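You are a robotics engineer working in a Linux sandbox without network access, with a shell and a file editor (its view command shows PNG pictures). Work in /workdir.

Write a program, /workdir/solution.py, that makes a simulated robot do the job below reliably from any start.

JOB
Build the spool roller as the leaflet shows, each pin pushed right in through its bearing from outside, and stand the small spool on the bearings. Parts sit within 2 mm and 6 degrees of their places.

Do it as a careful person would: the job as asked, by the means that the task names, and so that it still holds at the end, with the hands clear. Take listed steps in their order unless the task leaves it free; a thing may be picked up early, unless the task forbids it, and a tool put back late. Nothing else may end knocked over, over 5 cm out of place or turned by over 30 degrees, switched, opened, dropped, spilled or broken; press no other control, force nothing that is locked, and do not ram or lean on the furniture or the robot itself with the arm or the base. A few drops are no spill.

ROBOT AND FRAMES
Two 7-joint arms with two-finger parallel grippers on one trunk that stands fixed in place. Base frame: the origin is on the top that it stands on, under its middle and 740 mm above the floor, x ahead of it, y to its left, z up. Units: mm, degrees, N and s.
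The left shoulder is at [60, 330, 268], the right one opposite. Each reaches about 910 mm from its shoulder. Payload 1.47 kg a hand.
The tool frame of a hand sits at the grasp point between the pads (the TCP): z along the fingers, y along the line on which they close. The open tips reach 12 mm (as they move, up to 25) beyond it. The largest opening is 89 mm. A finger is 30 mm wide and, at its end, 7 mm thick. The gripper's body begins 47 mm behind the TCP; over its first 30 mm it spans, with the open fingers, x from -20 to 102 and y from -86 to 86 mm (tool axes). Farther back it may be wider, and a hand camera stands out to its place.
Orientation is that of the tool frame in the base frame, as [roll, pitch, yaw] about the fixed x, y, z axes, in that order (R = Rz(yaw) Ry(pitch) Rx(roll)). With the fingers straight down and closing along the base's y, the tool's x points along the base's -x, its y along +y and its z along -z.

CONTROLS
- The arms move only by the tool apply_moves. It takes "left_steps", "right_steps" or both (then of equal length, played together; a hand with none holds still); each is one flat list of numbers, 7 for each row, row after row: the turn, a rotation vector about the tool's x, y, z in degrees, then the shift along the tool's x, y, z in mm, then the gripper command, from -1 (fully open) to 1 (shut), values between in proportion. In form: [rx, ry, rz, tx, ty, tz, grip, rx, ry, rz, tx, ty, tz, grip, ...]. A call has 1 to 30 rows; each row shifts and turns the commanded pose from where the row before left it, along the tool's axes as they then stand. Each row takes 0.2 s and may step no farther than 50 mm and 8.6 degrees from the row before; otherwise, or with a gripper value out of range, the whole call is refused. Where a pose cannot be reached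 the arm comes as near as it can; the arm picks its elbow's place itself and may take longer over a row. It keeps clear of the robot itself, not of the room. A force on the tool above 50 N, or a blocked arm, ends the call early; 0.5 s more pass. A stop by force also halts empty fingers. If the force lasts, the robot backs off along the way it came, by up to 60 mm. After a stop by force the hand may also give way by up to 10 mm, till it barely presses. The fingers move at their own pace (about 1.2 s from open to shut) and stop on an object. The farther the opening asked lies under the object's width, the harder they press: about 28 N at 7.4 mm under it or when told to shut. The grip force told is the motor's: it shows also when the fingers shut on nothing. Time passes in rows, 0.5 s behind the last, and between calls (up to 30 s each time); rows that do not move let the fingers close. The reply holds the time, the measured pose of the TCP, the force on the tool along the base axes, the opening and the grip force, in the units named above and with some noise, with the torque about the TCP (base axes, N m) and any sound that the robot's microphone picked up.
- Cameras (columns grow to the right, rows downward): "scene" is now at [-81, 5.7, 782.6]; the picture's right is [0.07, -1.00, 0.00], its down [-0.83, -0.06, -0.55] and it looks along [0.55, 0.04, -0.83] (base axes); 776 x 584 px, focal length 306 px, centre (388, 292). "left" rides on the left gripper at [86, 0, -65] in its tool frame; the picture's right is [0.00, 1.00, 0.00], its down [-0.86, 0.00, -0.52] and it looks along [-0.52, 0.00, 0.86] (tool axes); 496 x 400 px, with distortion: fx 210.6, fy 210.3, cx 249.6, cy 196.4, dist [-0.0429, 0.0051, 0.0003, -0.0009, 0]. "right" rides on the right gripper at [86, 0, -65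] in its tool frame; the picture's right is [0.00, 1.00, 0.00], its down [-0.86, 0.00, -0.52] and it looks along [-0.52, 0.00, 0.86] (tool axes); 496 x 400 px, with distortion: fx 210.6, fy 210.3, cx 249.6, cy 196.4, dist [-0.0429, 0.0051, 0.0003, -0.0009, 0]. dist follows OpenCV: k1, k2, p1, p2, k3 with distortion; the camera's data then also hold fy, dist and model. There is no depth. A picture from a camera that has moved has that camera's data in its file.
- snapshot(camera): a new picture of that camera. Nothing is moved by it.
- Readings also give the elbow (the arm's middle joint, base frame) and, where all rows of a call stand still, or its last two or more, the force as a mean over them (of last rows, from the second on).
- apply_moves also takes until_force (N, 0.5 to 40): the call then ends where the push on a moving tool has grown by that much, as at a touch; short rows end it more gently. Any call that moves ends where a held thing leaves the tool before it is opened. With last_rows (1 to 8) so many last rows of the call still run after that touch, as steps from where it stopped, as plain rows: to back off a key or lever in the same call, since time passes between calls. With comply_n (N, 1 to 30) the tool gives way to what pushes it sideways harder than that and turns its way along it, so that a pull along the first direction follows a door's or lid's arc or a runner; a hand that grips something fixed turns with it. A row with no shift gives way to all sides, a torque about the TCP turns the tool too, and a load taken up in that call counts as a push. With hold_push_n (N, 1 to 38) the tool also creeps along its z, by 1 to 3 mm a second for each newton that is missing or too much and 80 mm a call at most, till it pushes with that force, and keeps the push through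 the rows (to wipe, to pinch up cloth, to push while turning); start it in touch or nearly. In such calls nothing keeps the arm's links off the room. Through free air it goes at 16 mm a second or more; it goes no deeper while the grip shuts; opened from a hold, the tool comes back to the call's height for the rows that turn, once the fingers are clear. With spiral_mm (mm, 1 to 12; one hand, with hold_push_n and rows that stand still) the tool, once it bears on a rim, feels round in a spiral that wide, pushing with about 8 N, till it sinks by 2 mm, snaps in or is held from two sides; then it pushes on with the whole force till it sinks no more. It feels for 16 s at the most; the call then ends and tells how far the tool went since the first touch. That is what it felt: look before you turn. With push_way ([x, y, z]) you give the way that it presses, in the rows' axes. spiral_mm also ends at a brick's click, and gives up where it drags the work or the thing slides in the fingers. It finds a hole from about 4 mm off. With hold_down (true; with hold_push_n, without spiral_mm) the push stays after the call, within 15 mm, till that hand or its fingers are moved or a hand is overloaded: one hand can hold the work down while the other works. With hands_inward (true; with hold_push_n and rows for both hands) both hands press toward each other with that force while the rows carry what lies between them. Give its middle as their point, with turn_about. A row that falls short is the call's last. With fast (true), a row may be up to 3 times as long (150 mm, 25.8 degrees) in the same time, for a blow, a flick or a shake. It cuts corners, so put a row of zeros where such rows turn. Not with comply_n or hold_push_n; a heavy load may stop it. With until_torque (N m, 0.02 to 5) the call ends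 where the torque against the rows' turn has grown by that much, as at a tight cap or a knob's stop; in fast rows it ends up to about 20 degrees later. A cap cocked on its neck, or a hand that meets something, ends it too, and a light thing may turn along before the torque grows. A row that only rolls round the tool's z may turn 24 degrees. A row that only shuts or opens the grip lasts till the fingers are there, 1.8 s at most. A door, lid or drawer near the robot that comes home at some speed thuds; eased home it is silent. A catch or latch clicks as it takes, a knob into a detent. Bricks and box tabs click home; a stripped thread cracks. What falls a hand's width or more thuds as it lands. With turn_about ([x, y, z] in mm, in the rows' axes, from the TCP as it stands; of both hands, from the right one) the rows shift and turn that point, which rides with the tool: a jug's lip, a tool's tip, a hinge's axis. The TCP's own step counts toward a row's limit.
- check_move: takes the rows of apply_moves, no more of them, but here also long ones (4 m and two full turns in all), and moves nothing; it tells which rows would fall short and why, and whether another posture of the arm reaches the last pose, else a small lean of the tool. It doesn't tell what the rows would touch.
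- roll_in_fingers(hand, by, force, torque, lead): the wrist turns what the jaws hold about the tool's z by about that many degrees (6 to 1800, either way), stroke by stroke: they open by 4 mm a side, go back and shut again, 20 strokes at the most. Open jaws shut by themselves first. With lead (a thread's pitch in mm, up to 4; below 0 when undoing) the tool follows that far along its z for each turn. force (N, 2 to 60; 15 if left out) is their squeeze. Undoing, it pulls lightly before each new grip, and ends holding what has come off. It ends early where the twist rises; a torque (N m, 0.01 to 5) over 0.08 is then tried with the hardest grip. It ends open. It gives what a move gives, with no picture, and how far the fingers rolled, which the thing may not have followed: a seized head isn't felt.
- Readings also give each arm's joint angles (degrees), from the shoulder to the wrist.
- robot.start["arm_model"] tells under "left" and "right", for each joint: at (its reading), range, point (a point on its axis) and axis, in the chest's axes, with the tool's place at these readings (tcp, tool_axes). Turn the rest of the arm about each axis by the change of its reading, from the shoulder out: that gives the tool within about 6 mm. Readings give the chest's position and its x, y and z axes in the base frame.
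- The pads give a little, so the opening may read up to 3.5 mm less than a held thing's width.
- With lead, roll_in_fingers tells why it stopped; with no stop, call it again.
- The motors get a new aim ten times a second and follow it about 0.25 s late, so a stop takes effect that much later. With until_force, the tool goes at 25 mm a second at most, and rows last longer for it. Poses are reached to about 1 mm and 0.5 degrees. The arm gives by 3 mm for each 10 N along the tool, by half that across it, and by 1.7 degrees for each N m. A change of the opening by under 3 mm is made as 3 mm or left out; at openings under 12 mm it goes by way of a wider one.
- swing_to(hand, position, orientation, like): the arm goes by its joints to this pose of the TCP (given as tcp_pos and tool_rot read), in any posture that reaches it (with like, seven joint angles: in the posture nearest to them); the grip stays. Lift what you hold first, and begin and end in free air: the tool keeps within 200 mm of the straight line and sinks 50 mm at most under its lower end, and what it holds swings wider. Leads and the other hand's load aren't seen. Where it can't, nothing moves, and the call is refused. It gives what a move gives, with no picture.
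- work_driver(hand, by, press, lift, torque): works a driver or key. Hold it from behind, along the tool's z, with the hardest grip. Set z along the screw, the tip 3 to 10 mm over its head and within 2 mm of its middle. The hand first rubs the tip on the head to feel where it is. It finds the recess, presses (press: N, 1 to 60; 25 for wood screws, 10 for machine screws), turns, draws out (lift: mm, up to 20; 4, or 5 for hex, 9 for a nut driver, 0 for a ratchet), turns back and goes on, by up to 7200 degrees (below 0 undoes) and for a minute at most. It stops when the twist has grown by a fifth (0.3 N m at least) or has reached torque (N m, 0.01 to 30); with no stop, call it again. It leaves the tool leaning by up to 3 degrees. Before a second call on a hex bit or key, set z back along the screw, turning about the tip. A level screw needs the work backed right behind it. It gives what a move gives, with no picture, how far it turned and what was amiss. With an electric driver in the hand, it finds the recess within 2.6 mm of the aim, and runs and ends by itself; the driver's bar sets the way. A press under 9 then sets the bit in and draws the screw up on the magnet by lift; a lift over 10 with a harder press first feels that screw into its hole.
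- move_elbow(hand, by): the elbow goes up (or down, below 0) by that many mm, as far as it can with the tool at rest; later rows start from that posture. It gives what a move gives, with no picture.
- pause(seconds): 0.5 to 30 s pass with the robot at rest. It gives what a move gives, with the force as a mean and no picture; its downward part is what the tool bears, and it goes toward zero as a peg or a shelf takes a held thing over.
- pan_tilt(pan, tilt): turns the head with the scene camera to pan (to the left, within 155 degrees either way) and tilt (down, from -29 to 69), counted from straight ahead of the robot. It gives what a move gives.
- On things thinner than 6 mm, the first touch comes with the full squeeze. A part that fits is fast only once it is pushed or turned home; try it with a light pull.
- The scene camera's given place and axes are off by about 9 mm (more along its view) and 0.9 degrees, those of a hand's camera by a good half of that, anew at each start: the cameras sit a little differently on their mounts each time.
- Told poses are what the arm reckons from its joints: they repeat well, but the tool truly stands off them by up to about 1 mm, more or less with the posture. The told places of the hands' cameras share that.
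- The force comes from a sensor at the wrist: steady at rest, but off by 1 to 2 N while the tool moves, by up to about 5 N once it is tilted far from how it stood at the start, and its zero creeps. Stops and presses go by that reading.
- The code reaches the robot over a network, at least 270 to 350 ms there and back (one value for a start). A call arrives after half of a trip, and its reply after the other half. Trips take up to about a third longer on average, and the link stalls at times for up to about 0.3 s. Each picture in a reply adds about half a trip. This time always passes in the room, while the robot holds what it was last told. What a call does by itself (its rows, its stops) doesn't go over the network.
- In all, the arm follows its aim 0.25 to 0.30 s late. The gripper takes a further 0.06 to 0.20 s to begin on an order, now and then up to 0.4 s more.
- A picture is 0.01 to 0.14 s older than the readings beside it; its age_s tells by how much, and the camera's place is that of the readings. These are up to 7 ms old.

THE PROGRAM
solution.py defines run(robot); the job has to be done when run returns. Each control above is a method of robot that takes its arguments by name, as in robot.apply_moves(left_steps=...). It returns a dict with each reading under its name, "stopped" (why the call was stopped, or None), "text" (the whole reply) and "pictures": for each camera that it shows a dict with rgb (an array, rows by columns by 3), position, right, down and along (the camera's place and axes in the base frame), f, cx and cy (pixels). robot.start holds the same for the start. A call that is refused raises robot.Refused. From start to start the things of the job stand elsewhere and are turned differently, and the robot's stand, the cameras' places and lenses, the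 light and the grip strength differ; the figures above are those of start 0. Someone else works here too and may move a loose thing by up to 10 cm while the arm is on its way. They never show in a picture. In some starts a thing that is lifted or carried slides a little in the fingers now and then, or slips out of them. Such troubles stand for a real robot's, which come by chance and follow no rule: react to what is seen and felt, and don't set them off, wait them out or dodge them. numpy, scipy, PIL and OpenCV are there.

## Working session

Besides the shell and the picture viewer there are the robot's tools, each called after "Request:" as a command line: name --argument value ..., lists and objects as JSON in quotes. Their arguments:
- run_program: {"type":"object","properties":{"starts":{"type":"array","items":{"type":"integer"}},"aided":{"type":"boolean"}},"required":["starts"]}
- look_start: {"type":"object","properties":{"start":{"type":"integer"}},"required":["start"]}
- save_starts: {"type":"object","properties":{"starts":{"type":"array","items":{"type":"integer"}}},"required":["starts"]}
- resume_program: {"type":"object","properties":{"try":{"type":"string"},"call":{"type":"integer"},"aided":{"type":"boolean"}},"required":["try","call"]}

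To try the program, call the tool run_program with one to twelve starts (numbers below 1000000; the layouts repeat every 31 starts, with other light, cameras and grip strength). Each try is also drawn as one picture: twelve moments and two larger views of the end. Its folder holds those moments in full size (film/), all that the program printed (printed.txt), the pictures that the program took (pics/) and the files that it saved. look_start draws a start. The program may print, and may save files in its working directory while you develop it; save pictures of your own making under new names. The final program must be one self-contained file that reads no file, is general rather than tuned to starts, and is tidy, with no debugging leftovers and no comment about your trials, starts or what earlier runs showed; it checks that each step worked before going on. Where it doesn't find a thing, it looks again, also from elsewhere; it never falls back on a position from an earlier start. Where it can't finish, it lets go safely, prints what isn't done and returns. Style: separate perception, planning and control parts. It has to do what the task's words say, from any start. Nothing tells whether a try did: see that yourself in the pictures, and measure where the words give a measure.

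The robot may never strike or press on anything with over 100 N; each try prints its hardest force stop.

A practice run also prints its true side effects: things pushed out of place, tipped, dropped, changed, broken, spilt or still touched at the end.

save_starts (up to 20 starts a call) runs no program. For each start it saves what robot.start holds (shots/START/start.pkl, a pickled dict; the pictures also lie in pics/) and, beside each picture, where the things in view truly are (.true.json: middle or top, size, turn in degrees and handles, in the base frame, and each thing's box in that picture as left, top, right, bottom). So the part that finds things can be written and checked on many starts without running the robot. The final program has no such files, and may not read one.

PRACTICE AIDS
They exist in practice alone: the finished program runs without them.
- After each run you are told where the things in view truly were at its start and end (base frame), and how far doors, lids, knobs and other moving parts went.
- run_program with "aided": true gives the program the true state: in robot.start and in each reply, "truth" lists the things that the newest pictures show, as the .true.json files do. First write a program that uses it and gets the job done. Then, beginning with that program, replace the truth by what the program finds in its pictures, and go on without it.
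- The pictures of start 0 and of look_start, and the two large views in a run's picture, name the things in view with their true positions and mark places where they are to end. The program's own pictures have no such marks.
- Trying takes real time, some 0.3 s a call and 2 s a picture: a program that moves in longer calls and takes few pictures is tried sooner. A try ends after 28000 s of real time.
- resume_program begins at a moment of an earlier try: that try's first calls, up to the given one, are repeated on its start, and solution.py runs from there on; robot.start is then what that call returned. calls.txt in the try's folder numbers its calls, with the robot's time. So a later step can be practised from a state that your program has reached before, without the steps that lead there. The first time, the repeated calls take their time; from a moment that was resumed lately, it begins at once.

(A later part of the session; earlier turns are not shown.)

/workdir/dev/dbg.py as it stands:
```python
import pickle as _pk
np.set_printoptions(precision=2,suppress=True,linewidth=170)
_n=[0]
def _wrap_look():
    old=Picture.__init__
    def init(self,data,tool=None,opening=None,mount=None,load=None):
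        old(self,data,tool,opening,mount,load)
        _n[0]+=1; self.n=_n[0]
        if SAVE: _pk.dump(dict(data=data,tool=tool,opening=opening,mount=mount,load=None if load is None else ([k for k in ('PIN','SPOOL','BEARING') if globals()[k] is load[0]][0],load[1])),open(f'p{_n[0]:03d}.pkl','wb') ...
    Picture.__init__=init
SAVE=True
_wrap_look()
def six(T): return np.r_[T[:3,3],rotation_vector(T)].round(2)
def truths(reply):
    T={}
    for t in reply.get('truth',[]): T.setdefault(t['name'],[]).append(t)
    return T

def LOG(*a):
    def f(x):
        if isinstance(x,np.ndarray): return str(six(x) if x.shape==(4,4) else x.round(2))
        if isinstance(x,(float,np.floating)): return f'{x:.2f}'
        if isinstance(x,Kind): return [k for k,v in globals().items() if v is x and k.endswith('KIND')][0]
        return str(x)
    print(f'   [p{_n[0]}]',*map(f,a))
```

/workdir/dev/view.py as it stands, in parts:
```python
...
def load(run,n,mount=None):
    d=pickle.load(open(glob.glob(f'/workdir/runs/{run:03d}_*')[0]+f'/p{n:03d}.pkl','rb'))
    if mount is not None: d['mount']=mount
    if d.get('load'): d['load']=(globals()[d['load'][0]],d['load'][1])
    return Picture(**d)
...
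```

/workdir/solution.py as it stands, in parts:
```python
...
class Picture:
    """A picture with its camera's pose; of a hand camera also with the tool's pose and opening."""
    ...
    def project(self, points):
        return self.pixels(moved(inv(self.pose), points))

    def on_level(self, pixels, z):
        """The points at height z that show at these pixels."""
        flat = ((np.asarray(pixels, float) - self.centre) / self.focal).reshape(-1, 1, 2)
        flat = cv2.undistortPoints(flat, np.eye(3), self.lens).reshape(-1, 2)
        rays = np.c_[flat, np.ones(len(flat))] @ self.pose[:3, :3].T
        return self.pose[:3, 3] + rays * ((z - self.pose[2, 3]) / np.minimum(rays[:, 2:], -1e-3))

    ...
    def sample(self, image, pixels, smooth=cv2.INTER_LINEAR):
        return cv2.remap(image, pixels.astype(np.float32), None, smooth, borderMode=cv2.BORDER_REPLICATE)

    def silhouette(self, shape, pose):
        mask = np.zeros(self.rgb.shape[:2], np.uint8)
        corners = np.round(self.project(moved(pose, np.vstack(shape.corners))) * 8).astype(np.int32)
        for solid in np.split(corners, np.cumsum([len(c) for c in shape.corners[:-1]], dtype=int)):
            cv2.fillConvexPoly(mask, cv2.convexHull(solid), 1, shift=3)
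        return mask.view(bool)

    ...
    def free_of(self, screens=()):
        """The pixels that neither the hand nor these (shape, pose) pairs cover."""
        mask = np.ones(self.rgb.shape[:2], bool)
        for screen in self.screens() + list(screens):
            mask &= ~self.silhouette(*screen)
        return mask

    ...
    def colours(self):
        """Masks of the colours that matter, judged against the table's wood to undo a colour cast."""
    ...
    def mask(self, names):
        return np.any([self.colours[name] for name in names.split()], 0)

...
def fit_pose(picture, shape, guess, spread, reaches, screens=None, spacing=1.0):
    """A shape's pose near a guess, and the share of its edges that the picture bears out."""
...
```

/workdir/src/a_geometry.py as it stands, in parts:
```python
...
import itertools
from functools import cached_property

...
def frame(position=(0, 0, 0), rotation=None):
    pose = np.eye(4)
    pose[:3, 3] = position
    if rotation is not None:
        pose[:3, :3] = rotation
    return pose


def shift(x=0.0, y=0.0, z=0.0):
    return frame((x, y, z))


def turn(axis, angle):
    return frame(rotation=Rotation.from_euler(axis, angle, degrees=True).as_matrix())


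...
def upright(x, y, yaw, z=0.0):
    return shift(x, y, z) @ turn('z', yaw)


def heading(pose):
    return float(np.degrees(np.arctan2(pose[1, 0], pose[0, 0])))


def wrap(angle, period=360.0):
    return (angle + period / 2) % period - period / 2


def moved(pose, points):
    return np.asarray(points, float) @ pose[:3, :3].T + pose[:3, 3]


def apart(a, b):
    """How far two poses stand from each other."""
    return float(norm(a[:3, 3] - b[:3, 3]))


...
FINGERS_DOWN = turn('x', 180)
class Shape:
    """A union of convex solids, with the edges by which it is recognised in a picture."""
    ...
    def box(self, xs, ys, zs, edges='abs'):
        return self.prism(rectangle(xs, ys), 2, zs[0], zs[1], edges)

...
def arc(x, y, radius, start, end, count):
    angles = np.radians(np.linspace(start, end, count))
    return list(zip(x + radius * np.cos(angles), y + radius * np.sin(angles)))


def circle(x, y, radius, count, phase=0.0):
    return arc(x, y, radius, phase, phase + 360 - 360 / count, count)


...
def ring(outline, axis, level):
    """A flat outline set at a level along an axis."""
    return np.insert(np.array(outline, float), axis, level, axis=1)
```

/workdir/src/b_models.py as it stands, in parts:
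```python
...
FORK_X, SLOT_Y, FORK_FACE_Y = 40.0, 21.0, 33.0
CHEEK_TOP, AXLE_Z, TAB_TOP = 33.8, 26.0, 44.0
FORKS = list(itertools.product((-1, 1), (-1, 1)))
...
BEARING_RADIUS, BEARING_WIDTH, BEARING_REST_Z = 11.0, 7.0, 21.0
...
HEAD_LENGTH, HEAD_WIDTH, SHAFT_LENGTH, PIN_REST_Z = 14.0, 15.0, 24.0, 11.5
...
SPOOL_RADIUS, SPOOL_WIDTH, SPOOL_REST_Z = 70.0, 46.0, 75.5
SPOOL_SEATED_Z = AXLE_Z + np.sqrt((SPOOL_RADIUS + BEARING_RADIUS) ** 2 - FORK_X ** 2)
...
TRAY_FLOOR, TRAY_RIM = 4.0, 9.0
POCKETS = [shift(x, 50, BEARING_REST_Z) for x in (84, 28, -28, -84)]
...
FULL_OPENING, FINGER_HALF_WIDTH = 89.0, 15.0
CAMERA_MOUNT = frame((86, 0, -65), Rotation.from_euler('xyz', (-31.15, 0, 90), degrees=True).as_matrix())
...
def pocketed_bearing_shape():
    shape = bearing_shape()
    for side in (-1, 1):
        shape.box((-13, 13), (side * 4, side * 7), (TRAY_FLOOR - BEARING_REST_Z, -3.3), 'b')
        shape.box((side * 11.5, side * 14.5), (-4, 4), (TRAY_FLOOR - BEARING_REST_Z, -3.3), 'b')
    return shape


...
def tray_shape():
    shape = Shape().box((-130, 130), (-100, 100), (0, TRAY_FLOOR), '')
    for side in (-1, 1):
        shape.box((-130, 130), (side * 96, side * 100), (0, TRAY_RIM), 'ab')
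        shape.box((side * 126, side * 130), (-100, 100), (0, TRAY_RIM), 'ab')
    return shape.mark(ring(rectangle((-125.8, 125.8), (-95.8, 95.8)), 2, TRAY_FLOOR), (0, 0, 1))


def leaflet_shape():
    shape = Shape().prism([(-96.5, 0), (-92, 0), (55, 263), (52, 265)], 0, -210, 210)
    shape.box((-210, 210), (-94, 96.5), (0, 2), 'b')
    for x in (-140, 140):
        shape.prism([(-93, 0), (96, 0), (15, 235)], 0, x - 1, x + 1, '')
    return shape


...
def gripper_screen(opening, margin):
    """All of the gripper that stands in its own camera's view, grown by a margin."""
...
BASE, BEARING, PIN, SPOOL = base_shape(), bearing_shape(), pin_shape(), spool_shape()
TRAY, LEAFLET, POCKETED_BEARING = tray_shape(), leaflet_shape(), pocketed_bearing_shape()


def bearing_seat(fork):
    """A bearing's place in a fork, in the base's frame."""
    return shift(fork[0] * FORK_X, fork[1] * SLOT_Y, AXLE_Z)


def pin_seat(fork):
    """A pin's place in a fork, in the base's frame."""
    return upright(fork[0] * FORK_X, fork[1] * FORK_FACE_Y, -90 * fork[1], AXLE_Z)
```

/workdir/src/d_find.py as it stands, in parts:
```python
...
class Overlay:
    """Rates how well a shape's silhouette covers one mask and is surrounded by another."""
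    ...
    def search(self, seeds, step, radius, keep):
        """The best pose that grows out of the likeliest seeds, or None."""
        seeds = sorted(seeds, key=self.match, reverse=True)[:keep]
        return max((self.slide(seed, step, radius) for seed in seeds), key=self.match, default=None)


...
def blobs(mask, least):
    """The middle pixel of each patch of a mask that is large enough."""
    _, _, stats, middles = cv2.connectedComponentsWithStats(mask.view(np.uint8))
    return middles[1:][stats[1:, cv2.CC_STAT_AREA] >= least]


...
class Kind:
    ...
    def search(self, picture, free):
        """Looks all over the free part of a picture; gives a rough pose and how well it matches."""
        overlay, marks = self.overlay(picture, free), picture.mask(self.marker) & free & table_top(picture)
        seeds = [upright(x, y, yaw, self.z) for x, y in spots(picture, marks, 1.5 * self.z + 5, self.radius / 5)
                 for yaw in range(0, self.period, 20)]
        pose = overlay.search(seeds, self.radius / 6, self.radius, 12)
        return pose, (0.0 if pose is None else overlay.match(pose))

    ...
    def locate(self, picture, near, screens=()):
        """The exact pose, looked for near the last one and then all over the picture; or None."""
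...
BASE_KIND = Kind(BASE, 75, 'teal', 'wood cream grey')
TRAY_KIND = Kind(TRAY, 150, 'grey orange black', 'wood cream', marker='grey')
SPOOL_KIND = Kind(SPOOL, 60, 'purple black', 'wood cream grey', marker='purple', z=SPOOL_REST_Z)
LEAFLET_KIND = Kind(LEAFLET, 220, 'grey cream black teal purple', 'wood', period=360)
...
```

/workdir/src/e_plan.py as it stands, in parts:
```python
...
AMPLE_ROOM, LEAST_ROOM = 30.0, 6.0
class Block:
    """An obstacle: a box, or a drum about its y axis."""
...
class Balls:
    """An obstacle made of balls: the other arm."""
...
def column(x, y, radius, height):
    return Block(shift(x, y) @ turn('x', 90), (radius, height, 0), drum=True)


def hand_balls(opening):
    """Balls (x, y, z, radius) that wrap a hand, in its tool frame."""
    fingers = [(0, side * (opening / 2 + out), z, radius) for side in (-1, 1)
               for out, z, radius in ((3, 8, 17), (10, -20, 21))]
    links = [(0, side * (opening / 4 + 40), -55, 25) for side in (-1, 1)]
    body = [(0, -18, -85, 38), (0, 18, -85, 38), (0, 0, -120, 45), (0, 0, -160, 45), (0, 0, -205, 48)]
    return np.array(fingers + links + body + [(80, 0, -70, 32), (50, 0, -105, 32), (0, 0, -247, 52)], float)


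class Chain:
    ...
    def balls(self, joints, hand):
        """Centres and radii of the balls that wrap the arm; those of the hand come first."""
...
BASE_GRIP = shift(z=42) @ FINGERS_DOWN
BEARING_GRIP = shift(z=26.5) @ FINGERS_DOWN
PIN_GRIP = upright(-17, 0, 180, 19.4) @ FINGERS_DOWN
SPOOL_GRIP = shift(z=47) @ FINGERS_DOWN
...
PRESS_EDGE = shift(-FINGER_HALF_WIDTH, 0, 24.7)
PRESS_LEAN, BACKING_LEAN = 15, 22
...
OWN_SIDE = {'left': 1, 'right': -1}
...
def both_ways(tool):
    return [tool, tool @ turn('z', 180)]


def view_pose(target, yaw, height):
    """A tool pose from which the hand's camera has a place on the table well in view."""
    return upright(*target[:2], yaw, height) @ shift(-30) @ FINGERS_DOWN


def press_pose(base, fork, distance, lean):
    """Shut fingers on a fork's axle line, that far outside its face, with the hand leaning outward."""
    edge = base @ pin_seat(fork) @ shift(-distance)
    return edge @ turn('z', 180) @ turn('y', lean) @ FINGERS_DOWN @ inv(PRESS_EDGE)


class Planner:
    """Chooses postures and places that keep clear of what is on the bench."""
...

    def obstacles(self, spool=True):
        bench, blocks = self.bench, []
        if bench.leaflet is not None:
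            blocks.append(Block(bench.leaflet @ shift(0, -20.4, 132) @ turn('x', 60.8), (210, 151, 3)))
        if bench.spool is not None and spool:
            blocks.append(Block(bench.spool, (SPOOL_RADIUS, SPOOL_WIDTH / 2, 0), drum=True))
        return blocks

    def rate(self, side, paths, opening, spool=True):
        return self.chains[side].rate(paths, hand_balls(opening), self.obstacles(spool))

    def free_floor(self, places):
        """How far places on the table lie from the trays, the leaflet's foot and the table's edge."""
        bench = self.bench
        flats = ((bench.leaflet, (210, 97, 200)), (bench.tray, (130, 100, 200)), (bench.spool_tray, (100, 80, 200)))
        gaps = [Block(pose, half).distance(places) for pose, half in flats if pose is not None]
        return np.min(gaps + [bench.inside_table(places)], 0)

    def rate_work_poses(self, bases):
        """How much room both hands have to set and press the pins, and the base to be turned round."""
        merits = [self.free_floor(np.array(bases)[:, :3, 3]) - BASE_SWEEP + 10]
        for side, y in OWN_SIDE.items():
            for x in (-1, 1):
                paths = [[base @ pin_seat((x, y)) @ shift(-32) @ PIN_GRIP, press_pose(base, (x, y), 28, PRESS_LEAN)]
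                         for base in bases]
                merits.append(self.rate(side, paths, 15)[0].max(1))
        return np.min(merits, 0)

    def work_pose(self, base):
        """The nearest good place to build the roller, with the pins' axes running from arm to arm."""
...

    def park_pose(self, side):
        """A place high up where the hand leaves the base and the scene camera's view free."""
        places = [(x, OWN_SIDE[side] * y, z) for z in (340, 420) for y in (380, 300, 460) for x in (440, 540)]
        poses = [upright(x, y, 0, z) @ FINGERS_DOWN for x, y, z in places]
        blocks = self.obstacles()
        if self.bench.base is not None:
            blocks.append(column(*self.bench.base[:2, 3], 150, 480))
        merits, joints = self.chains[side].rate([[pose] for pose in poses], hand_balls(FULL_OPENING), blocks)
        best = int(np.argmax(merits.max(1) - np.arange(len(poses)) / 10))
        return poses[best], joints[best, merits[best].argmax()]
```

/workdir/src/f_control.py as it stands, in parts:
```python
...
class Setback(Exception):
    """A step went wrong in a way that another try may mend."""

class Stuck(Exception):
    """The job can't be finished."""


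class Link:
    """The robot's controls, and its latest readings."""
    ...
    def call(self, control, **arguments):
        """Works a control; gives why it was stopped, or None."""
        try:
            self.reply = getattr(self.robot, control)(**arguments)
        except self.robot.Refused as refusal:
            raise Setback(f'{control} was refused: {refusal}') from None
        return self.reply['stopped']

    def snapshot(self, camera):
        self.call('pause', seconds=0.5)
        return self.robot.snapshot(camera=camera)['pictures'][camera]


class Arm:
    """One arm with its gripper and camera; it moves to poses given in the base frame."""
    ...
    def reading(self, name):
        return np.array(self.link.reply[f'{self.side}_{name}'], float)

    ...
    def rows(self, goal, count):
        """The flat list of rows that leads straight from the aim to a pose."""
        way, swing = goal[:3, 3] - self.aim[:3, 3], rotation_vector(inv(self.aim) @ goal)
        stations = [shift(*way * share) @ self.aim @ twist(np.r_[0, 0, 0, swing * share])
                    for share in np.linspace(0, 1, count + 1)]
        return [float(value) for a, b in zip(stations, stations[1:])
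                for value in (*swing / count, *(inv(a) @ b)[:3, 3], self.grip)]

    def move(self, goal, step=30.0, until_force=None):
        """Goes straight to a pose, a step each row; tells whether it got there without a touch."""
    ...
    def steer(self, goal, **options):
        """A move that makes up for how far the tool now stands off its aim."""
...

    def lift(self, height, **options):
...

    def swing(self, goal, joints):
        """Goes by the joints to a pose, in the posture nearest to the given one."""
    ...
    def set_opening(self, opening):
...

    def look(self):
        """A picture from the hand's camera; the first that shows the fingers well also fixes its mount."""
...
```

View /workdir/pics/m.png

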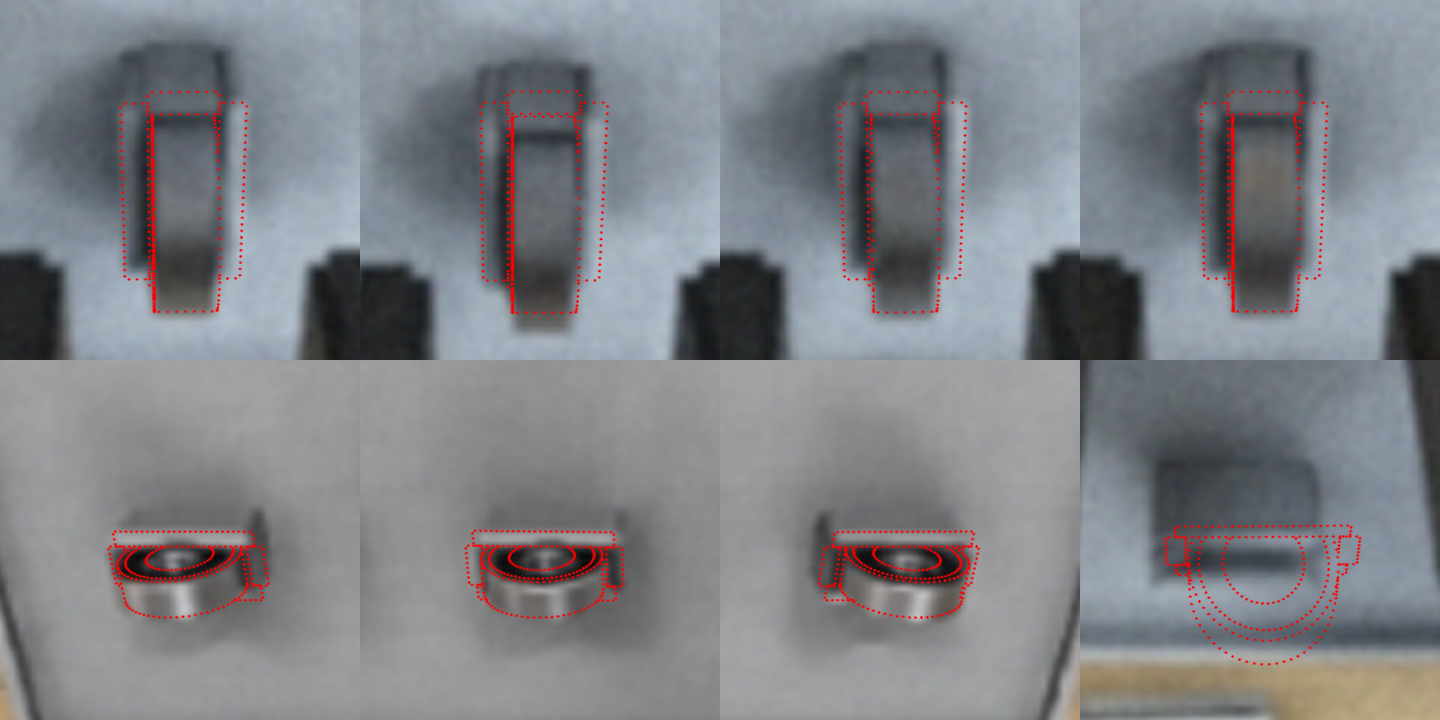

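```bash
cd /workdir && cat >> src/d_find.py <<'E'


def table_outline(picture):
    """The table's outline in the base frame, from the wood that shows near the robot."""
    wood = cv2.morphologyEx(picture.colours['wood'].view(np.uint8), cv2.MORPH_OPEN, np.ones((9, 9), np.uint8))
    places = picture.on_level(np.argwhere(wood)[::5, ::-1], 0)[:, :2] if wood.any() else np.zeros((0, 2))
    places = places[norm(places, axis=1) < 1000]
    return cv2.convexHull(places.astype(np.float32))[:, 0] if len(places) > 100 else None


def pins_side_down(picture, tray):
    """The tray's pose, turned so that the pins lie on its -y side."""
    orange = np.argwhere(picture.colours['orange'] & picture.silhouette(TRAY, tray))[:, ::-1]
    side = moved(inv(tray), picture.on_level(orange, PIN_REST_Z))[:, 1].mean() if len(orange) else 0
    return tray @ turn('z', 180) if side > 0 else tray


def pocketed_bearings(picture, tray):
    """The bearings that stand in the tray's pockets, told by their black seals."""
    light, found = picture.smooth.mean(2), []
    for pocket in POCKETS:
        pose = tray @ pocket
        face = np.sign((inv(pose) @ picture.pose)[1, 3]) * BEARING_WIDTH / 2
        seal = ring(arc(0, 0, 7.8, 15, 165, 11), 1, face)
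        shifts = np.array(list(itertools.product(range(-3, 4), range(-3, 4), [0])))
        dark = picture.sample(light, picture.project(moved(pose, seal + shifts[:, None]))).mean(1).min()
        floor = ring(circle(0, 0, 27, 16), 2, TRAY_FLOOR - BEARING_REST_Z)
        share = dark / np.median(picture.sample(light, picture.project(moved(pose, floor[None]))))
        LOG('pocket', share)
        if share < 0.5:
            found.append(pose)
    return found


def measure_pocketed_bearing(picture, rough):
    """A bearing's exact pose across its pocket, seen along the row; or None."""
    fits = [fit_pose(picture, POCKETED_BEARING, rough @ shift(y=y), (1, 2, 0, 0, 0, 1), (3, 2, 1.5), spacing=0.7)
            for y in np.arange(-4.5, 5, 1.5)]
    pose, support = max(fits, key=lambda fit: fit[1])
    LOG('bearing', support, inv(rough) @ pose)
    return rough @ shift(y=(inv(rough) @ pose)[1, 3]) if support > 0.5 else None


def loose_pins(picture, bench):
    """The pins that lie about in a picture."""
    free = picture.free_of(bench.screens())
    orange = picture.colours['orange'] & free
    overlay, found = Overlay(picture, PIN, orange, ~orange & free), []
    for pixel in blobs(orange, 20):
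        z = bench.floor_at(picture.on_level(pixel, PIN_REST_Z)[0]) + HEAD_WIDTH / 2
        place = picture.on_level(pixel, z)
        if bench.inside_table(place)[0] > -30:
            pose = overlay.search([upright(*place[0, :2], yaw, z) for yaw in range(0, 360, 20)], 2, 19, 4)
            LOG('pin', overlay.match(pose), pose)
            if overlay.match(pose) > 0.55:
                found.append(pose)
    return found


def measure_pin(picture, rough, bench):
    """The exact pose of the pin that lies near a rough one; or None."""
    near = [pin for pin in loose_pins(picture, bench) if apart(pin, rough) < 15]
    if not near:
        return None
    pose, support = fit_pose(picture, PIN, near[0], (2, 2, 0, 0, 0, 3), (3, 2, 1.5), spacing=0.7)
    LOG('pin fit', support, pose)
    return pose if support > 0.5 else None


def measure_held_pin(picture, held):
    """The pin's pose in the tool frame; or None."""
    pose, support = fit_pose(picture, PIN, picture.tool @ held, (2, 0.3, 2, 0, 5, 1), (5, 3, 2, 1.5),
                             [(gripper_screen(picture.opening, 0.3), picture.tool)], 0.7)
    LOG('held pin', support, inv(picture.tool @ held) @ pose)
    return inv(picture.tool) @ pose if support > 0.5 else None


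def has_bearing(picture, base, fork):
    """Whether a steel rim shows in a fork's slot."""
    rim = np.vstack([ring(arc(0, 0, BEARING_RADIUS, 60, 120, 9), 1, y) for y in (-1.5, 0, 1.5)])
    pixels = picture.project(moved(base @ bearing_seat(fork), rim[None]))
    share = picture.sample(picture.mask('teal black').astype(np.float32), pixels).mean()
    LOG('teal in slot', fork, share)
    return share < 0.5


def pin_standout(picture, base, fork):
    """How far a fork's pin has still to go, or None where there is no pin."""
    seat, orange = base @ pin_seat(fork), picture.colours['orange'].astype(np.float32)
    along = np.arange(0, 45, 0.25)
    lines = np.array([[(-x, y, HEAD_WIDTH / 2) for x in along] for y in (-2, 0, 2)])
    shown = picture.sample(orange, picture.project(moved(seat, lines))).mean(0) > 0.5
    if shown.sum() < 4 * 8:
        return None
    rough = seat @ shift(HEAD_LENGTH - along[shown].max())
    pose, support = fit_pose(picture, PIN, rough, (1, 0.3, 0.3, 8, 1, 1), (2, 1.5, 1.5),
                             picture.screens() + [(BASE, base)], 0.7)
    LOG('standout', fork, along[shown].max() - HEAD_LENGTH, support, inv(seat) @ pose)
    return float(-(inv(seat) @ (pose if support > 0.5 else rough))[0, 3])


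class Bench:
    """What is known of the things on the table; a pose is None until the thing has been seen."""

    KINDS = {'leaflet': LEAFLET_KIND, 'base': BASE_KIND, 'spool': SPOOL_KIND, 'tray': TRAY_KIND}

    def __init__(self):
        self.leaflet = self.base = self.spool = self.spool_tray = self.tray = self.outline = None
        self.bearings = set()    # the forks that have their bearing
        self.pins = {}           # for each fork with a pin, how far that has still to go

    def missing(self):
        return [name for name in self.KINDS if getattr(self, name) is None]

    def survey(self, picture, names):
        """Looks for the named things in a picture of the scene camera."""
        free = picture.free_of()
        for name, kind in self.KINDS.items():
            if name in names:
                pose, match = kind.search(picture, free)
                LOG(name, match, pose)
                if match > 0.5:
                    setattr(self, name, pins_side_down(picture, pose) if name == 'tray' else pose)
            if getattr(self, name) is not None:
                free &= ~picture.silhouette(kind.shape, getattr(self, name))
        if self.spool is not None and self.spool_tray is None:
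            self.spool_tray = shift(z=-self.spool[2, 3]) @ self.spool
        if self.outline is None:
            self.outline = table_outline(picture)

    def correct(self, error):
        """Takes out the shift by which the scene camera is off."""
        for name in ('leaflet', 'spool', 'spool_tray', 'tray'):
            setattr(self, name, shift(*error) @ getattr(self, name))
        if self.outline is not None:
            self.outline = self.outline + np.float32(error)

    def see_base(self, picture):
        """Measures the base in a hand's picture; tells how far it is from where it was thought, or None."""
        base = BASE_KIND.locate(picture, self.base, [(LEAFLET, self.leaflet), (SPOOL, self.spool)])
        if base is None:
            return None
        surprise, self.base = apart(base, self.base) + abs(wrap(heading(base) - heading(self.base))), base
        return surprise

    def see_forks(self, picture):
        """Reads the forks' state off a picture from above, with the base's +y side taken to the left."""
        if abs(heading(self.base)) > 90:
            self.base = self.base @ turn('z', 180)
        self.bearings = {fork for fork in FORKS if has_bearing(picture, self.base, fork)}
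        standouts = {fork: pin_standout(picture, self.base, fork) for fork in FORKS}
        self.pins = {fork: standout for fork, standout in standouts.items() if standout is not None}

    def screens(self):
        """The large things and the fitted pins, as (shape, pose) pairs."""
        pins = [(PIN_HALO, self.base @ pin_seat(fork) @ shift(-standout)) for fork, standout in self.pins.items()]
        return pins + [(LEAFLET, self.leaflet), (SPOOL, self.spool)]

    def floor_at(self, place):
        """The height of what a small part at this place lies on."""
        inside = (abs(moved(inv(self.tray), place)[:2]) < (126, 96)).all()
        return TRAY_FLOOR if inside else 0.0

    def inside_table(self, places):
        """How far places lie inside the table's edge."""
        if self.outline is None:
            return np.full(len(places), 1000.0)
        return np.array([cv2.pointPolygonTest(self.outline, (float(x), float(y)), True) for x, y in places[:, :2]])
E
python - <<'E'
s=open('/workdir/src/b_models.py').read()
s=s.replace("POCKETED_BEARING = tray_shape(), leaflet_shape(), pocketed_bearing_shape()\n","POCKETED_BEARING = tray_shape(), leaflet_shape(), pocketed_bearing_shape()\nPIN_HALO = Shape().box((-HEAD_LENGTH - 4, SHAFT_LENGTH + 4), (-12, 12), (-10, 10))\n")
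open('/workdir/src/b_models.py','w').write(s)
s=open('/workdir/src/f_control.py').read()
s=s.replace('''class Stuck(''','''class Refusal(Setback):
    """The robot turned a call down; nothing moved."""


class Stuck(''').replace("raise Setback(f'{control} was refused","raise Refusal(f'{control} was refused")
s+='''

def move_together(goals, count):
    """Moves both arms at once, each to its goal, and lets them settle so that the forces read true."""
    steps = {}
    for arm, goal in goals.items():
        steps[f'{arm.side}_steps'] = arm.rows(goal, count) + 2 * ([0.0] * 6 + [arm.grip])
        arm.aim = goal
    stopped = arm.link.call('apply_moves', **steps)
    if stopped:
        for arm in goals:
            arm.aim = arm.pose
        raise Setback(f'the hands were stopped: {stopped}')


class Pilot:
    """Takes the arms through free air, in the postures and by the routes that the planner finds."""

    def __init__(self, link, planner):
        self.planner = planner
        self.arms = {side: Arm(link, side) for side in OWN_SIDE}

    def other(self, arm):
        return self.arms['left' if arm.side == 'right' else 'right']

    def travel(self, arm, goal, joints):
        """Goes to a pose in a given posture; tells whether there was a way."""
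        other = self.other(arm)
        routes = self.planner.routes(arm.side, arm.joints, joints, arm.opening, arm.load, other.joints, other.opening)
        LOG('route', arm.side, goal, joints, routes[0][:2] if routes else None)
        for up, down, above in routes[:1]:
            if up:
                arm.lift(up)
            try:
                arm.swing(shift(z=down) @ goal, above)
            except Refusal:
                return False
            if down:
                arm.move(goal)
        return bool(routes)

    def go(self, arm, paths, opening, among=None):
        """Goes to the start of the path that suits the arm best, the earlier ones preferred; gives its index."""
        merits, joints = self.planner.rate(arm.side, paths, opening, arm.load, among)
        costs = abs(joints - arm.joints)[..., :3].max(2) / 60 + np.arange(len(paths))[:, None]
        for index in np.argsort(np.nan_to_num(costs) - merits, axis=None)[:5]:
            path, elbow = np.unravel_index(index, merits.shape)
            if merits[path, elbow] > -3 and self.travel(arm, paths[path][0], joints[path, elbow]):
                return int(path)
        raise Setback(f'the {arm.side} arm finds no way to where it is needed')

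    def park(self, arm):
        poses, blocks = self.planner.park_poses(arm.side)
        if min(apart(arm.pose, pose) for pose in poses) > 5:
            self.go(arm, [[pose] for pose in poses], FULL_OPENING, blocks)

    def alone(self, arm):
        """Gets the other arm out of this one's way."""
        self.park(self.other(arm))
        return arm
'''
open('/workdir/src/f_control.py','w').write(s)
s=open('/workdir/src/e_plan.py').read()
a=s.index("    def obstacles(self");b=s.index("    def free_floor(")
s=s[:a]+'''    def obstacles(self, spool=True):
        """The tall things; the spool is left out for the hand that takes it."""
        bench, blocks = self.bench, []
        if bench.leaflet is not None:
            blocks.append(Block(bench.leaflet @ shift(0, -20.4, 132) @ turn('x', 60.8), (210, 151, 3)))
        if bench.spool is not None and spool:
            blocks.append(Block(bench.spool, (SPOOL_RADIUS, SPOOL_WIDTH / 2, 0), drum=True))
        return blocks

    def rate(self, side, paths, opening, load=None, among=None):
        """Merits and starting joints for each path and each place of the elbow."""
        blocks = self.obstacles(not is_spool(load)) if among is None else among
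        return self.chains[side].rate(paths, hand_balls(opening, load), blocks)

    def best_side(self, paths, opening, sides=('right', 'left')):
        """The arm that suits any of these paths best, the first one preferred, and its merit."""
        merits = [self.rate(side, paths, opening)[0].max() for side in sides]
        best = int(np.argmax(merits - 12 * np.arange(len(sides))))
        return sides[best], merits[best]

    def routes(self, side, start, end, opening, load, other_joints, other_opening):
        """Ways over the low things and round the tall ones and the other arm."""
        other = self.chains['left' if side == 'right' else 'right']
        centres, radii = other.balls(other_joints[None], hand_balls(other_opening))
        blocks = self.obstacles(not is_spool(load)) + [Block(np.eye(4), (2000, 2000, TAB_TOP)), Balls(centres[0], radii)]
        return self.chains[side].routes(start, end, hand_balls(opening, load), blocks)

'''+s[b:]
a=s.index("    def park_pose(self")
s=s[:a]+'''    def park_poses(self, side):
        """Places high up where a hand leaves the base and the scene camera's view free, and what to keep from."""
        places = [(x, OWN_SIDE[side] * y, z) for z in (340, 420) for y in (380, 300, 460) for x in (440, 540)]
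        poses, blocks = [upright(x, y, 0, z) @ FINGERS_DOWN for x, y, z in places], self.obstacles()
        if self.bench.base is not None:
            blocks.append(column(*self.bench.base[:2, 3], 150, 480))
        merits = self.rate(side, [[pose] for pose in poses], FULL_OPENING, among=blocks)[0].max(1)
        return [pose for pose, merit in zip(poses, merits) if merit > merits.max() - 8], blocks
'''
s=s.replace('''def hand_balls(opening):
    """Balls (x, y, z, radius) that wrap a hand, in its tool frame."""
''','''def is_spool(load):
    return load is not None and load[0] is SPOOL


def hand_balls(opening, load=None):
    """Balls (x, y, z, radius) that wrap a hand and its load, in its tool frame."""
''').replace('''    return np.array(fingers + links + body + [(80, 0, -70, 32), (50, 0, -105, 32), (0, 0, -247, 52)], float)''',
'''    camera = [(80, 0, -70, 32), (50, 0, -105, 32)]
    held = [] if load is None else [(*load[1][:3, 3], SPOOL_RADIUS + 3 if is_spool(load) else SHAFT_LENGTH)]
    return np.array(fingers + links + body + camera + held, float)''').replace("(0, 0, -205, 48)]","(0, 0, -205, 48),\n            (0, 0, -247, 52)]")
open('/workdir/src/e_plan.py','w').write(s)
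E
cat > src/g_job.py <<'E'


# ======================================================================================
# The job
# ======================================================================================

PIN_HOME = 1.0          # a pin that stands out less than this is right in
PRESS_FORCE = 46.5      # just under the force at which the robot stops itself
MOST_SETBACKS = 25


class Job:
    """Looks at the roller, does the first step that is still open, and looks again."""

    def __init__(self, robot):
        self.link, self.bench = Link(robot), Bench()
        self.planner = Planner(robot.start, self.bench)
        self.pilot = Pilot(self.link, self.planner)
        self.arms = self.pilot.arms
        self.surveyed = self.corrected = self.built = self.done = False

    def run(self):
        self.bench.survey(Picture(self.link.reply['pictures']['scene']), ['leaflet'])
        setbacks = 0
        while not self.done:
            try:
                self.next_step()
            except Setback as setback:
                print(f'Setback: {setback}.')
                setbacks += 1
                if setbacks > MOST_SETBACKS:
                    raise Stuck('too much went wrong') from None
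                self.recover()
        for arm in self.arms.values():
            self.pilot.park(arm)

    def next_step(self):
        bench = self.bench
        if not self.surveyed:
            self.survey(list(bench.KINDS))
        if self.built:
            return self.stand_spool()
        self.inspect()
        empty = [fork for fork in FORKS if fork not in bench.bearings]
        proud = [fork for fork, standout in bench.pins.items() if standout > PIN_HOME]
        if not empty and not proud and len(bench.pins) == len(FORKS):
            self.built = True
        elif self.set_base():
            pass
        elif empty:
            self.fit_bearing(empty[0])
        elif proud:
            self.press_again(proud[0])
        else:
            self.fit_next_pin()

    def recover(self):
        """Brings low hands up out of the work."""
        for arm in self.arms.values():
            if arm.load is not None and arm.opening < 3:
                arm.load = None
            if arm.pose[2, 3] < 90:
                arm.lift(90 - arm.pose[2, 3], step=10)

    # Looking --------------------------------------------------------------------------

    def survey(self, names):
        """Finds the named things with the scene camera, the arms out of its view."""
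        for arm in self.arms.values():
            self.pilot.park(arm)
        for name in names:
            setattr(self.bench, name, None)
        for pan, tilt in (0, 55), (20, 50), (-20, 50), (0, 40):
            self.link.call('pan_tilt', pan=pan, tilt=tilt)
            self.bench.survey(Picture(self.link.snapshot('scene')), self.bench.missing())
            if not self.bench.missing():
                self.surveyed = True
                return
        raise Stuck(f'the {" and the ".join(self.bench.missing())} could not be found')

    def inspect(self):
        """Looks down on the base, and reads off which parts are in."""
        bench = self.bench
        arm = self.pilot.alone(self.holder() or self.arms['right'])
        for _ in range(4):
            thought = bench.base
            self.pilot.go(arm, [[view_pose(thought[:2, 3], heading(thought) + way, 115)] for way in (0, 180)],
                          arm.opening)
            picture = arm.look()
            surprise = bench.see_base(picture)
            if surprise is None:
                self.survey(['base'])
                continue
            if not self.corrected and apart(bench.base, thought) < 35:
                bench.correct((bench.base - thought)[:2, 3])
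            self.corrected = True
            if surprise < 20:
                return bench.see_forks(picture)
        raise Setback('the base is not seen well')

    def check_base(self, arm, allowance):
        """Measures the base from where the hand is; gives the picture."""
        picture = arm.look()
        surprise = self.bench.see_base(picture)
        if surprise is None or surprise > allowance:
            raise Setback('the base is not where it was')
        return picture

    def view_tray(self):
        """A picture of the whole tray from the pins' side."""
        arm, bench = self.pilot.alone(self.arms['right']), self.bench
        for _ in range(3):
            thought = bench.tray
            self.pilot.go(arm, [[thought @ upright(0, -10, -90, 200) @ FINGERS_DOWN]], arm.opening)
            picture = arm.look()
            tray = TRAY_KIND.locate(picture, thought, [(LEAFLET, bench.leaflet)])
            if tray is None:
                self.survey(['tray'])
                continue
            bench.tray = upright(*tray[:2, 3], heading(tray))
            if apart(tray, thought) < 30:
                return picture
        raise Setback('the tray is not seen well')

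    # Gripping -------------------------------------------------------------------------

    def holder(self):
        return next((arm for arm in self.arms.values() if arm.load is not None), None)

    @staticmethod
    def grasp(arm, tool, width, name):
        """Comes down on a thing with open fingers and shuts them on it."""
        wide = arm.opening
        if not arm.steer(tool, step=5, until_force=4):
            if apart(arm.pose, tool) > 3:
                raise Setback(f'the fingers met something on their way to the {name}')
            arm.lift(1.5)
        arm.set_opening(0)
        if not width - 3 < arm.opening < width + 1.5:
            found = arm.opening
            arm.set_opening(wide)
            raise Setback(f'the fingers shut to {found:.0f} mm on the {name}')

    # The base -------------------------------------------------------------------------

    def set_base(self):
        """Moves the base to where both hands can work on it, unless it is there; tells whether it did."""
        base = self.bench.base
        merit = self.planner.rate_work_poses([base])[0] if abs(heading(base)) < 50 else -np.inf
        if merit > AMPLE_ROOM / 2:
            return False
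        goal, best = self.planner.work_pose(base)
        LOG('work pose', merit, best, goal)
        if merit > best - 8:
            return False
        self.move_base(goal, [wrap(heading(goal) - heading(base), 180)])
        return True

    def move_base(self, goal, twists):
        """Takes the base by its tabs, carries it to the goal's place and turns it there by one of the angles."""
        bench, ways = self.bench, list(itertools.product(twists, both_ways(BASE_GRIP)))

        def path(angle, grip):
            there = upright(*goal[:2, 3], heading(bench.base), bench.base[2, 3] + 2)
            return ([shift(z=55) @ bench.base @ grip, bench.base @ grip]
                    + [there @ turn('z', angle * share) @ grip for share in np.linspace(0, 1, 5)])

        paths = [path(*way) for way in ways]
        arm = self.pilot.alone(self.arms[self.planner.best_side(paths, 82)[0]])
        if arm.load is not None:
            self.put_down(arm)
        angle, grip = ways[self.pilot.go(arm, paths, 82)]
        arm.set_opening(82)
        self.check_base(arm, 10)
        above, tool, *stations = path(angle, grip)
        arm.move(above)
        self.grasp(arm, tool, 62, 'base')
        try:
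            arm.lift(2)
            for station in stations[::2]:
                if not arm.move(station, step=10, until_force=8):
                    raise Setback('the base met something')
            arm.lift(-2)
        finally:
            bench.base = arm.pose @ inv(grip)
            arm.set_opening(82)
        arm.lift(55)

    # The bearings ---------------------------------------------------------------------

    def fetch_bearing(self):
        """Takes a bearing from the tray; gives the arm that holds it."""
        bearings = pocketed_bearings(self.view_tray(), self.bench.tray)
        if not bearings:
            raise Setback('no bearing is found')
        grips = both_ways(BEARING_GRIP)
        paths = [[shift(z=height) @ bearings[0] @ grip for height in (50, 0)] for grip in grips]
        arm = self.pilot.alone(self.arms[self.planner.best_side(paths, 22)[0]])
        grip = grips[self.pilot.go(arm, paths, 22)]
        if arm.mount is None:
            arm.look()
        arm.set_opening(22)
        arm.move(shift(z=22) @ bearings[0] @ grip, step=10, until_force=5)
        bearing = measure_pocketed_bearing(arm.look(), bearings[0])
        if bearing is None:
            raise Setback('the bearing is not where it was')
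        self.grasp(arm, bearing @ grip, BEARING_WIDTH, 'bearing')
        arm.load = BEARING, inv(BEARING_GRIP)
        arm.lift(55, step=12)
        return arm

    def fit_bearing(self, fork):
        """Lowers a bearing into a fork's slot, and lets it drop onto its seat."""
        arm, bench = self.holder() or self.fetch_bearing(), self.bench
        entry = CHEEK_TOP + BEARING_RADIUS - AXLE_Z

        def over(height, aside=0.0):
            return bench.base @ bearing_seat(fork) @ shift(0, aside, height) @ grip

        grips = both_ways(BEARING_GRIP)[::-fork[0]]
        paths = [[shift(z=height) @ bench.base @ bearing_seat(fork) @ grip for height in (50, 5)] for grip in grips]
        grip = grips[self.pilot.go(arm, paths, arm.opening)]
        self.check_base(arm, 10)
        for aside in 0, 0.5, -0.5, 1, -1:
            arm.steer(over(entry + 9), step=10, until_force=4)
            self.check_base(arm, 6)
            arm.steer(over(entry + 5, aside), step=2, until_force=4)
            arm.steer(over(entry + 1.5, aside), step=2, until_force=4)
            arm.steer(over(3, aside), step=2.5, until_force=3)
            LOG('bearing in', aside, inv(over(0)) @ arm.pose)
            if arm.pose[2, 3] < over(entry - 6)[2, 3]:
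                break
        else:
            raise Setback('the bearing does not go into its slot')
        arm.move(shift(z=arm.pose[2, 3] - arm.aim[2, 3] + 1) @ arm.aim)
        arm.set_opening(13)
        arm.load = None
        arm.lift(40)

    # The pins -------------------------------------------------------------------------

    def fit_next_pin(self):
        """Has a hand fit a pin on its own side of the base, or turns the base round where none can."""
        bench, arm = self.bench, self.holder()
        vacant = {side: [fork for fork in FORKS if fork[1] == OWN_SIDE[side] and fork not in bench.pins]
                  for side in ('right', 'left')}
        if arm is None:
            pins = loose_pins(self.view_tray(), bench)
            if not pins:
                raise Setback('no pin is found')
            side, pin = self.planner.pick_pin(pins, [side for side in vacant if vacant[side]])
            if vacant[side]:
                arm = self.pilot.alone(self.arms[side])
                self.fetch_pin(arm, pin)
        if arm is None or not vacant[arm.side]:
            return self.move_base(bench.base, (180, -180))
        self.fit_pin(arm, vacant[arm.side][0])

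    def fetch_pin(self, arm, pin):
        self.pilot.go(arm, [[shift(z=height) @ pin @ PIN_GRIP for height in (65, 0)]], 30)
        if arm.mount is None:
            arm.look()
        arm.set_opening(30)
        arm.move(shift(z=24) @ pin @ PIN_GRIP, step=10, until_force=5)
        pin = measure_pin(arm.look(), pin, self.bench)
        if pin is None:
            raise Setback('the pin is not where it was')
        self.grasp(arm, pin @ PIN_GRIP, HEAD_WIDTH, 'pin')
        arm.load = PIN, inv(arm.pose) @ pin
        arm.lift(70, step=12)

    def fit_pin(self, arm, fork):
        """Starts the held pin in its hole, takes the fingers behind its head and presses it home."""
        ready = self.bench.base @ pin_seat(fork) @ shift(-32) @ PIN_GRIP
        self.pilot.go(arm, [[shift(z=50) @ ready, ready]], 30)
        self.check_base(arm, 10)
        with self.backed(arm, fork) as standout:
            self.start_pin(arm, fork, standout)
            arm.set_opening(26)
            arm.load = None
            arm.move(arm.aim @ shift(19), step=8)
            arm.set_opening(0)
            self.press_pin(arm, fork, standout, 13)

    def press_again(self, fork):
        arm = self.pilot.alone(self.arms['left' if fork[1] == OWN_SIDE['left'] else 'right'])
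        to_go = self.bench.pins[fork]
        ready = press_pose(self.bench.base, fork, HEAD_LENGTH + to_go + 6, PRESS_LEAN)
        self.pilot.go(arm, [[shift(z=50) @ ready, ready]], arm.opening)
        arm.set_opening(0)
        self.check_base(arm, 10)
        with self.backed(arm, fork) as standout:
            if not arm.move(ready, step=8, until_force=4):
                raise Setback('the fingers met something behind the pin')
            self.press_pin(arm, fork, standout, to_go)

    @contextmanager
    def backed(self, arm, fork):
        """Has the other hand back the base in line with a fork's pin; both hands draw back afterwards.

        Yields a function that tells, from both hands' poses, how far a point stands out of the fork."""
        bench, helper, opposite = self.bench, self.pilot.other(arm), (fork[0], -fork[1])
        head = HEAD_LENGTH + max(bench.pins[opposite], 0) if opposite in bench.pins else 0
        ready, against = (press_pose(bench.base, opposite, head + gap, BACKING_LEAN) for gap in (6, -0.5))
        outward = bench.base[:3, 1] * fork[1]
        self.pilot.go(helper, [[shift(z=50) @ ready, ready]], helper.opening)
        helper.set_opening(0)
        if not helper.move(ready, step=8, until_force=4):
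            raise Setback('the backing fingers met something')
        helper.steer(against, step=2)
        try:
            yield lambda point: (point - helper.pose @ PRESS_EDGE)[:3, 3] @ outward - 2 * FORK_FACE_Y - head
        finally:
            back = {arm: 30 if arm.load is not None and arm.pose[2, 3] < 70 else 7, helper: -7}
            move_together({hand: shift(*outward * way) @ hand.pose for hand, way in back.items()}, 8)
            move_together({hand: shift(z=55) @ hand.aim for hand in back}, 4)

    def start_pin(self, arm, fork, standout):
        """Feeds the pin through the outer cheek until it meets the tight fit in the bearing."""
        def at(to_go, aside=0.0, up=0.0):
            return self.bench.base @ pin_seat(fork) @ shift(-to_go, aside, up + 0.2) @ inv(arm.load[1])

        if not arm.move(at(32), step=8, until_force=4):
            raise Setback('the pin met something beside the base')
        for aside, up in (0, 0), (0, 1.5), (0, -1.5), (1.5, 0), (-1.5, 0):
            picture = self.check_base(arm, 8)
            held = measure_held_pin(picture, arm.load[1])
            arm.steer(at(28.5, aside, up), step=2)
            arm.steer(at(25.5, aside, up), step=2)
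            arm.steer(at(4, aside, up), step=2.5, until_force=5)
            LOG('pin in', aside, up, standout(arm.pose @ arm.load[1]), inv(at(0)) @ arm.pose,
                self.bench.base[:3, :3].T @ arm.reading('ft_force'))
            if standout(arm.pose @ arm.load[1]) < 14:
                arm.move(shift(*(arm.pose - arm.aim)[:3, 3]) @ arm.aim @ shift(2))
                return
            arm.move(at(32), step=5)
        raise Setback('the pin does not go into its hole')

    def press_pin(self, arm, fork, standout, to_go):
        """Both hands close in along the pin, each kept on its line, until it goes no farther."""
        base, helper = self.bench.base, self.pilot.other(arm)
        arm.move(press_pose(base, fork, HEAD_LENGTH + to_go + 4, PRESS_LEAN), step=5, until_force=6)
        force_at_home = None
        for _ in range(40):
            force = max(norm(hand.reading('ft_force')) for hand in (arm, helper))
            left_over = standout(arm.pose @ PRESS_EDGE) - HEAD_LENGTH
            LOG('press', force, left_over, *[(inv(base) @ hand.pose @ PRESS_EDGE)[:3, 3] for hand in (arm, helper)])
            if left_over < 0 and force_at_home is None:
                force_at_home = force
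            if left_over < -6:
                raise Setback('the fingers are not on the pin')
            if force > min(PRESS_FORCE, (force_at_home or PRESS_FORCE) + 7):
                return
            stride, goals = np.clip(0.35 * (PRESS_FORCE - force), 0.7, 3), {}
            for hand, side in (arm, fork[1]), (helper, -fork[1]):
                x, _, z = (inv(base) @ hand.pose @ PRESS_EDGE)[:3, 3]
                way = (0.5 * (fork[0] * FORK_X - x), -side * stride, 0.7 * (AXLE_Z - z))
                goals[hand] = shift(*base[:3, :3] @ way) @ hand.aim
            move_together(goals, 1)

    # The spool ------------------------------------------------------------------------

    def fetch_spool(self):
        """Takes the spool by its flanges; gives the arm that holds it."""
        bench, grips = self.bench, both_ways(SPOOL_GRIP)
        among = self.planner.obstacles(spool=False)
        arm = self.pilot.alone(self.arms['left'])
        for _ in range(4):
            thought = bench.spool
            paths = [[shift(z=height) @ thought @ grip for height in (100, 0)] for grip in grips]
            grip = grips[self.pilot.go(arm, paths, FULL_OPENING, among=among)]
            arm.set_opening(FULL_OPENING)
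            spool = SPOOL_KIND.locate(arm.look(), thought, [(LEAFLET, bench.leaflet)])
            if spool is None:
                self.survey(['spool'])
                continue
            bench.spool = spool
            if apart(spool, thought) < 8 and abs(wrap(heading(spool) - heading(thought))) < 8:
                break
        else:
            raise Setback('the spool is not seen well')
        arm.move(shift(z=60) @ spool @ grip)
        self.grasp(arm, spool @ grip, SPOOL_WIDTH, 'spool')
        arm.load = SPOOL, inv(arm.pose) @ spool
        arm.lift(80, step=10)
        return arm

    def stand_spool(self):
        """Lowers the spool between the tabs onto the bearings, and checks how it stands."""
        arm, bench = self.holder() or self.fetch_spool(), self.bench
        seat = shift(z=SPOOL_SEATED_Z)
        ways = [(aside, seat @ turn('z', angle)) for aside in (100, -100) for angle in (0, 180)]
        paths = [[bench.base @ shift(0, y, z) @ place @ SPOOL_GRIP for y, z in ((aside, 45), (0, 45), (0, 0))]
                 for aside, place in ways]
        aside, place = ways[self.pilot.go(arm, paths, arm.opening)]
        picture = self.check_base(arm, 25)
        held, support = fit_pose(picture, SPOOL, picture.tool @ arm.load[1], (3, 0.5, 3, 1, 0, 1), (8, 5, 3, 2, 1.5),
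                                 picture.screens()[:1], 1.5)
        LOG('held spool', support, inv(picture.tool @ arm.load[1]) @ held)
        grip = shift(*-(inv(picture.tool) @ held)[:3, 3] * (1, -1, -1)) @ FINGERS_DOWN
        arm.move(bench.base @ shift(z=45) @ place @ grip, step=15)
        arm.steer(bench.base @ shift(z=22) @ place @ grip, step=5, until_force=3)
        arm.steer(bench.base @ shift(z=-5) @ place @ grip, step=2.5, until_force=3)
        LOG('spool down', inv(bench.base @ place @ grip) @ arm.pose, arm.reading('ft_force'))
        if (inv(bench.base @ place @ grip) @ arm.pose)[2, 3] < -4:
            raise Setback('the spool does not come down onto the bearings')
        arm.set_opening(70)
        arm.load, bench.spool = None, bench.base @ place
        arm.lift(80, step=15)
        arm.move(bench.base @ shift(0, 0.7 * aside, 80) @ place @ grip)
        picture = arm.look()
        spool, support = fit_pose(picture, SPOOL, bench.spool, (3, 3, 3, 3, 0, 3), (8, 5, 3, 2, 1.5), spacing=1.5)
        bench.spool = spool
        LOG('spool', bench.see_base(picture), support, inv(bench.base @ place) @ spool)
        self.done = True


def run(robot):
    try:
        Job(robot).run()
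    except Stuck as stuck:
        print(f'Not done: {stuck}.')
E
python - <<'E'
s=open('/workdir/src/a_geometry.py').read()
s=s.replace("from functools import","from contextlib import contextmanager\nfrom functools import")
open('/workdir/src/a_geometry.py','w').write(s)
s=open('/workdir/src/e_plan.py').read()
s=s.replace('''    def free_floor(''','''    def pick_pin(self, pins, needed):
        """The arm and the pin that go best together; arms whose side needs a pin come first."""
        paths = [[shift(z=height) @ pin @ PIN_GRIP for height in (65, 0)] for pin in pins]
        merits = {side: self.rate(side, paths, 30)[0].max(1) for side in OWN_SIDE}
        choices = [(min(merits[side][k], 15) + 10 * (side in needed) + 2 * (side == 'right')
                    - np.clip(merits[other][k], 0, 15) / 10, side, k)
                   for side, other in itertools.permutations(OWN_SIDE) for k in range(len(pins))]
        _, side, best = max(choices)
        return side, pins[best]

    def free_floor(''')
open('/workdir/src/e_plan.py','w').write(s)
s=open('/workdir/dev/dbg.py').read()
s=s.replace("        if SAVE:","        if mount is CAMERA_MOUNT and sys._getframe(1).f_lineno and 'camera_mount' in linecache.getline(sys._getframe(1).f_code.co_filename,sys._getframe(1).f_lineno): _n[0]-=1; return\n        if SAVE:").replace("import pickle as _pk","import pickle as _pk,sys,linecache")
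s+='''
def _trace():
    for name in ('inspect','move_base','fetch_bearing','fit_bearing','fetch_pin','fit_pin','press_again','fetch_spool','stand_spool','survey','recover'):
        def make(name,old):
            def f(self,*a,**k):
                print('==',name,[x for x in a if isinstance(x,(tuple,list))],'t',self.link.reply['time_s'],'call',_c[0]);return old(self,*a,**k)
            return f
        if hasattr(Job,name): setattr(Job,name,make(name,getattr(Job,name)))
    oc,os_=Link.call,Link.snapshot
    def call(self,*a,**k):
        _c[0]+=1;r=oc(self,*a,**k)
        if r and 'on the row' not in r: print('   stop',_c[0],r)
        for l in self.reply['text'].split('\\n'):
            if 'sound' in l.lower() or 'heard' in l: print('   heard',_c[0],l[:150])
        return r
    def snap(self,c):
        r=os_(self,c);_c[0]+=1;return r
    Link.call,Link.snapshot=call,snap
_c=[0]
_trace()
'''
open('/workdir/dev/dbg.py','w').write(s)
E
cat > dev/mk.sh <<'E'
cd /workdir; cat src/[a-z]_*.py dev/dbg.py $1 > solution.py; python -m pyflakes solution.py 2>&1 | head
E
sh dev/mk.sh; git add -A >/dev/null; git commit -qm "first whole job" 
```

```text
python3.13: No module named pyflakesbash: git: command not found
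bash: git: command not found
```

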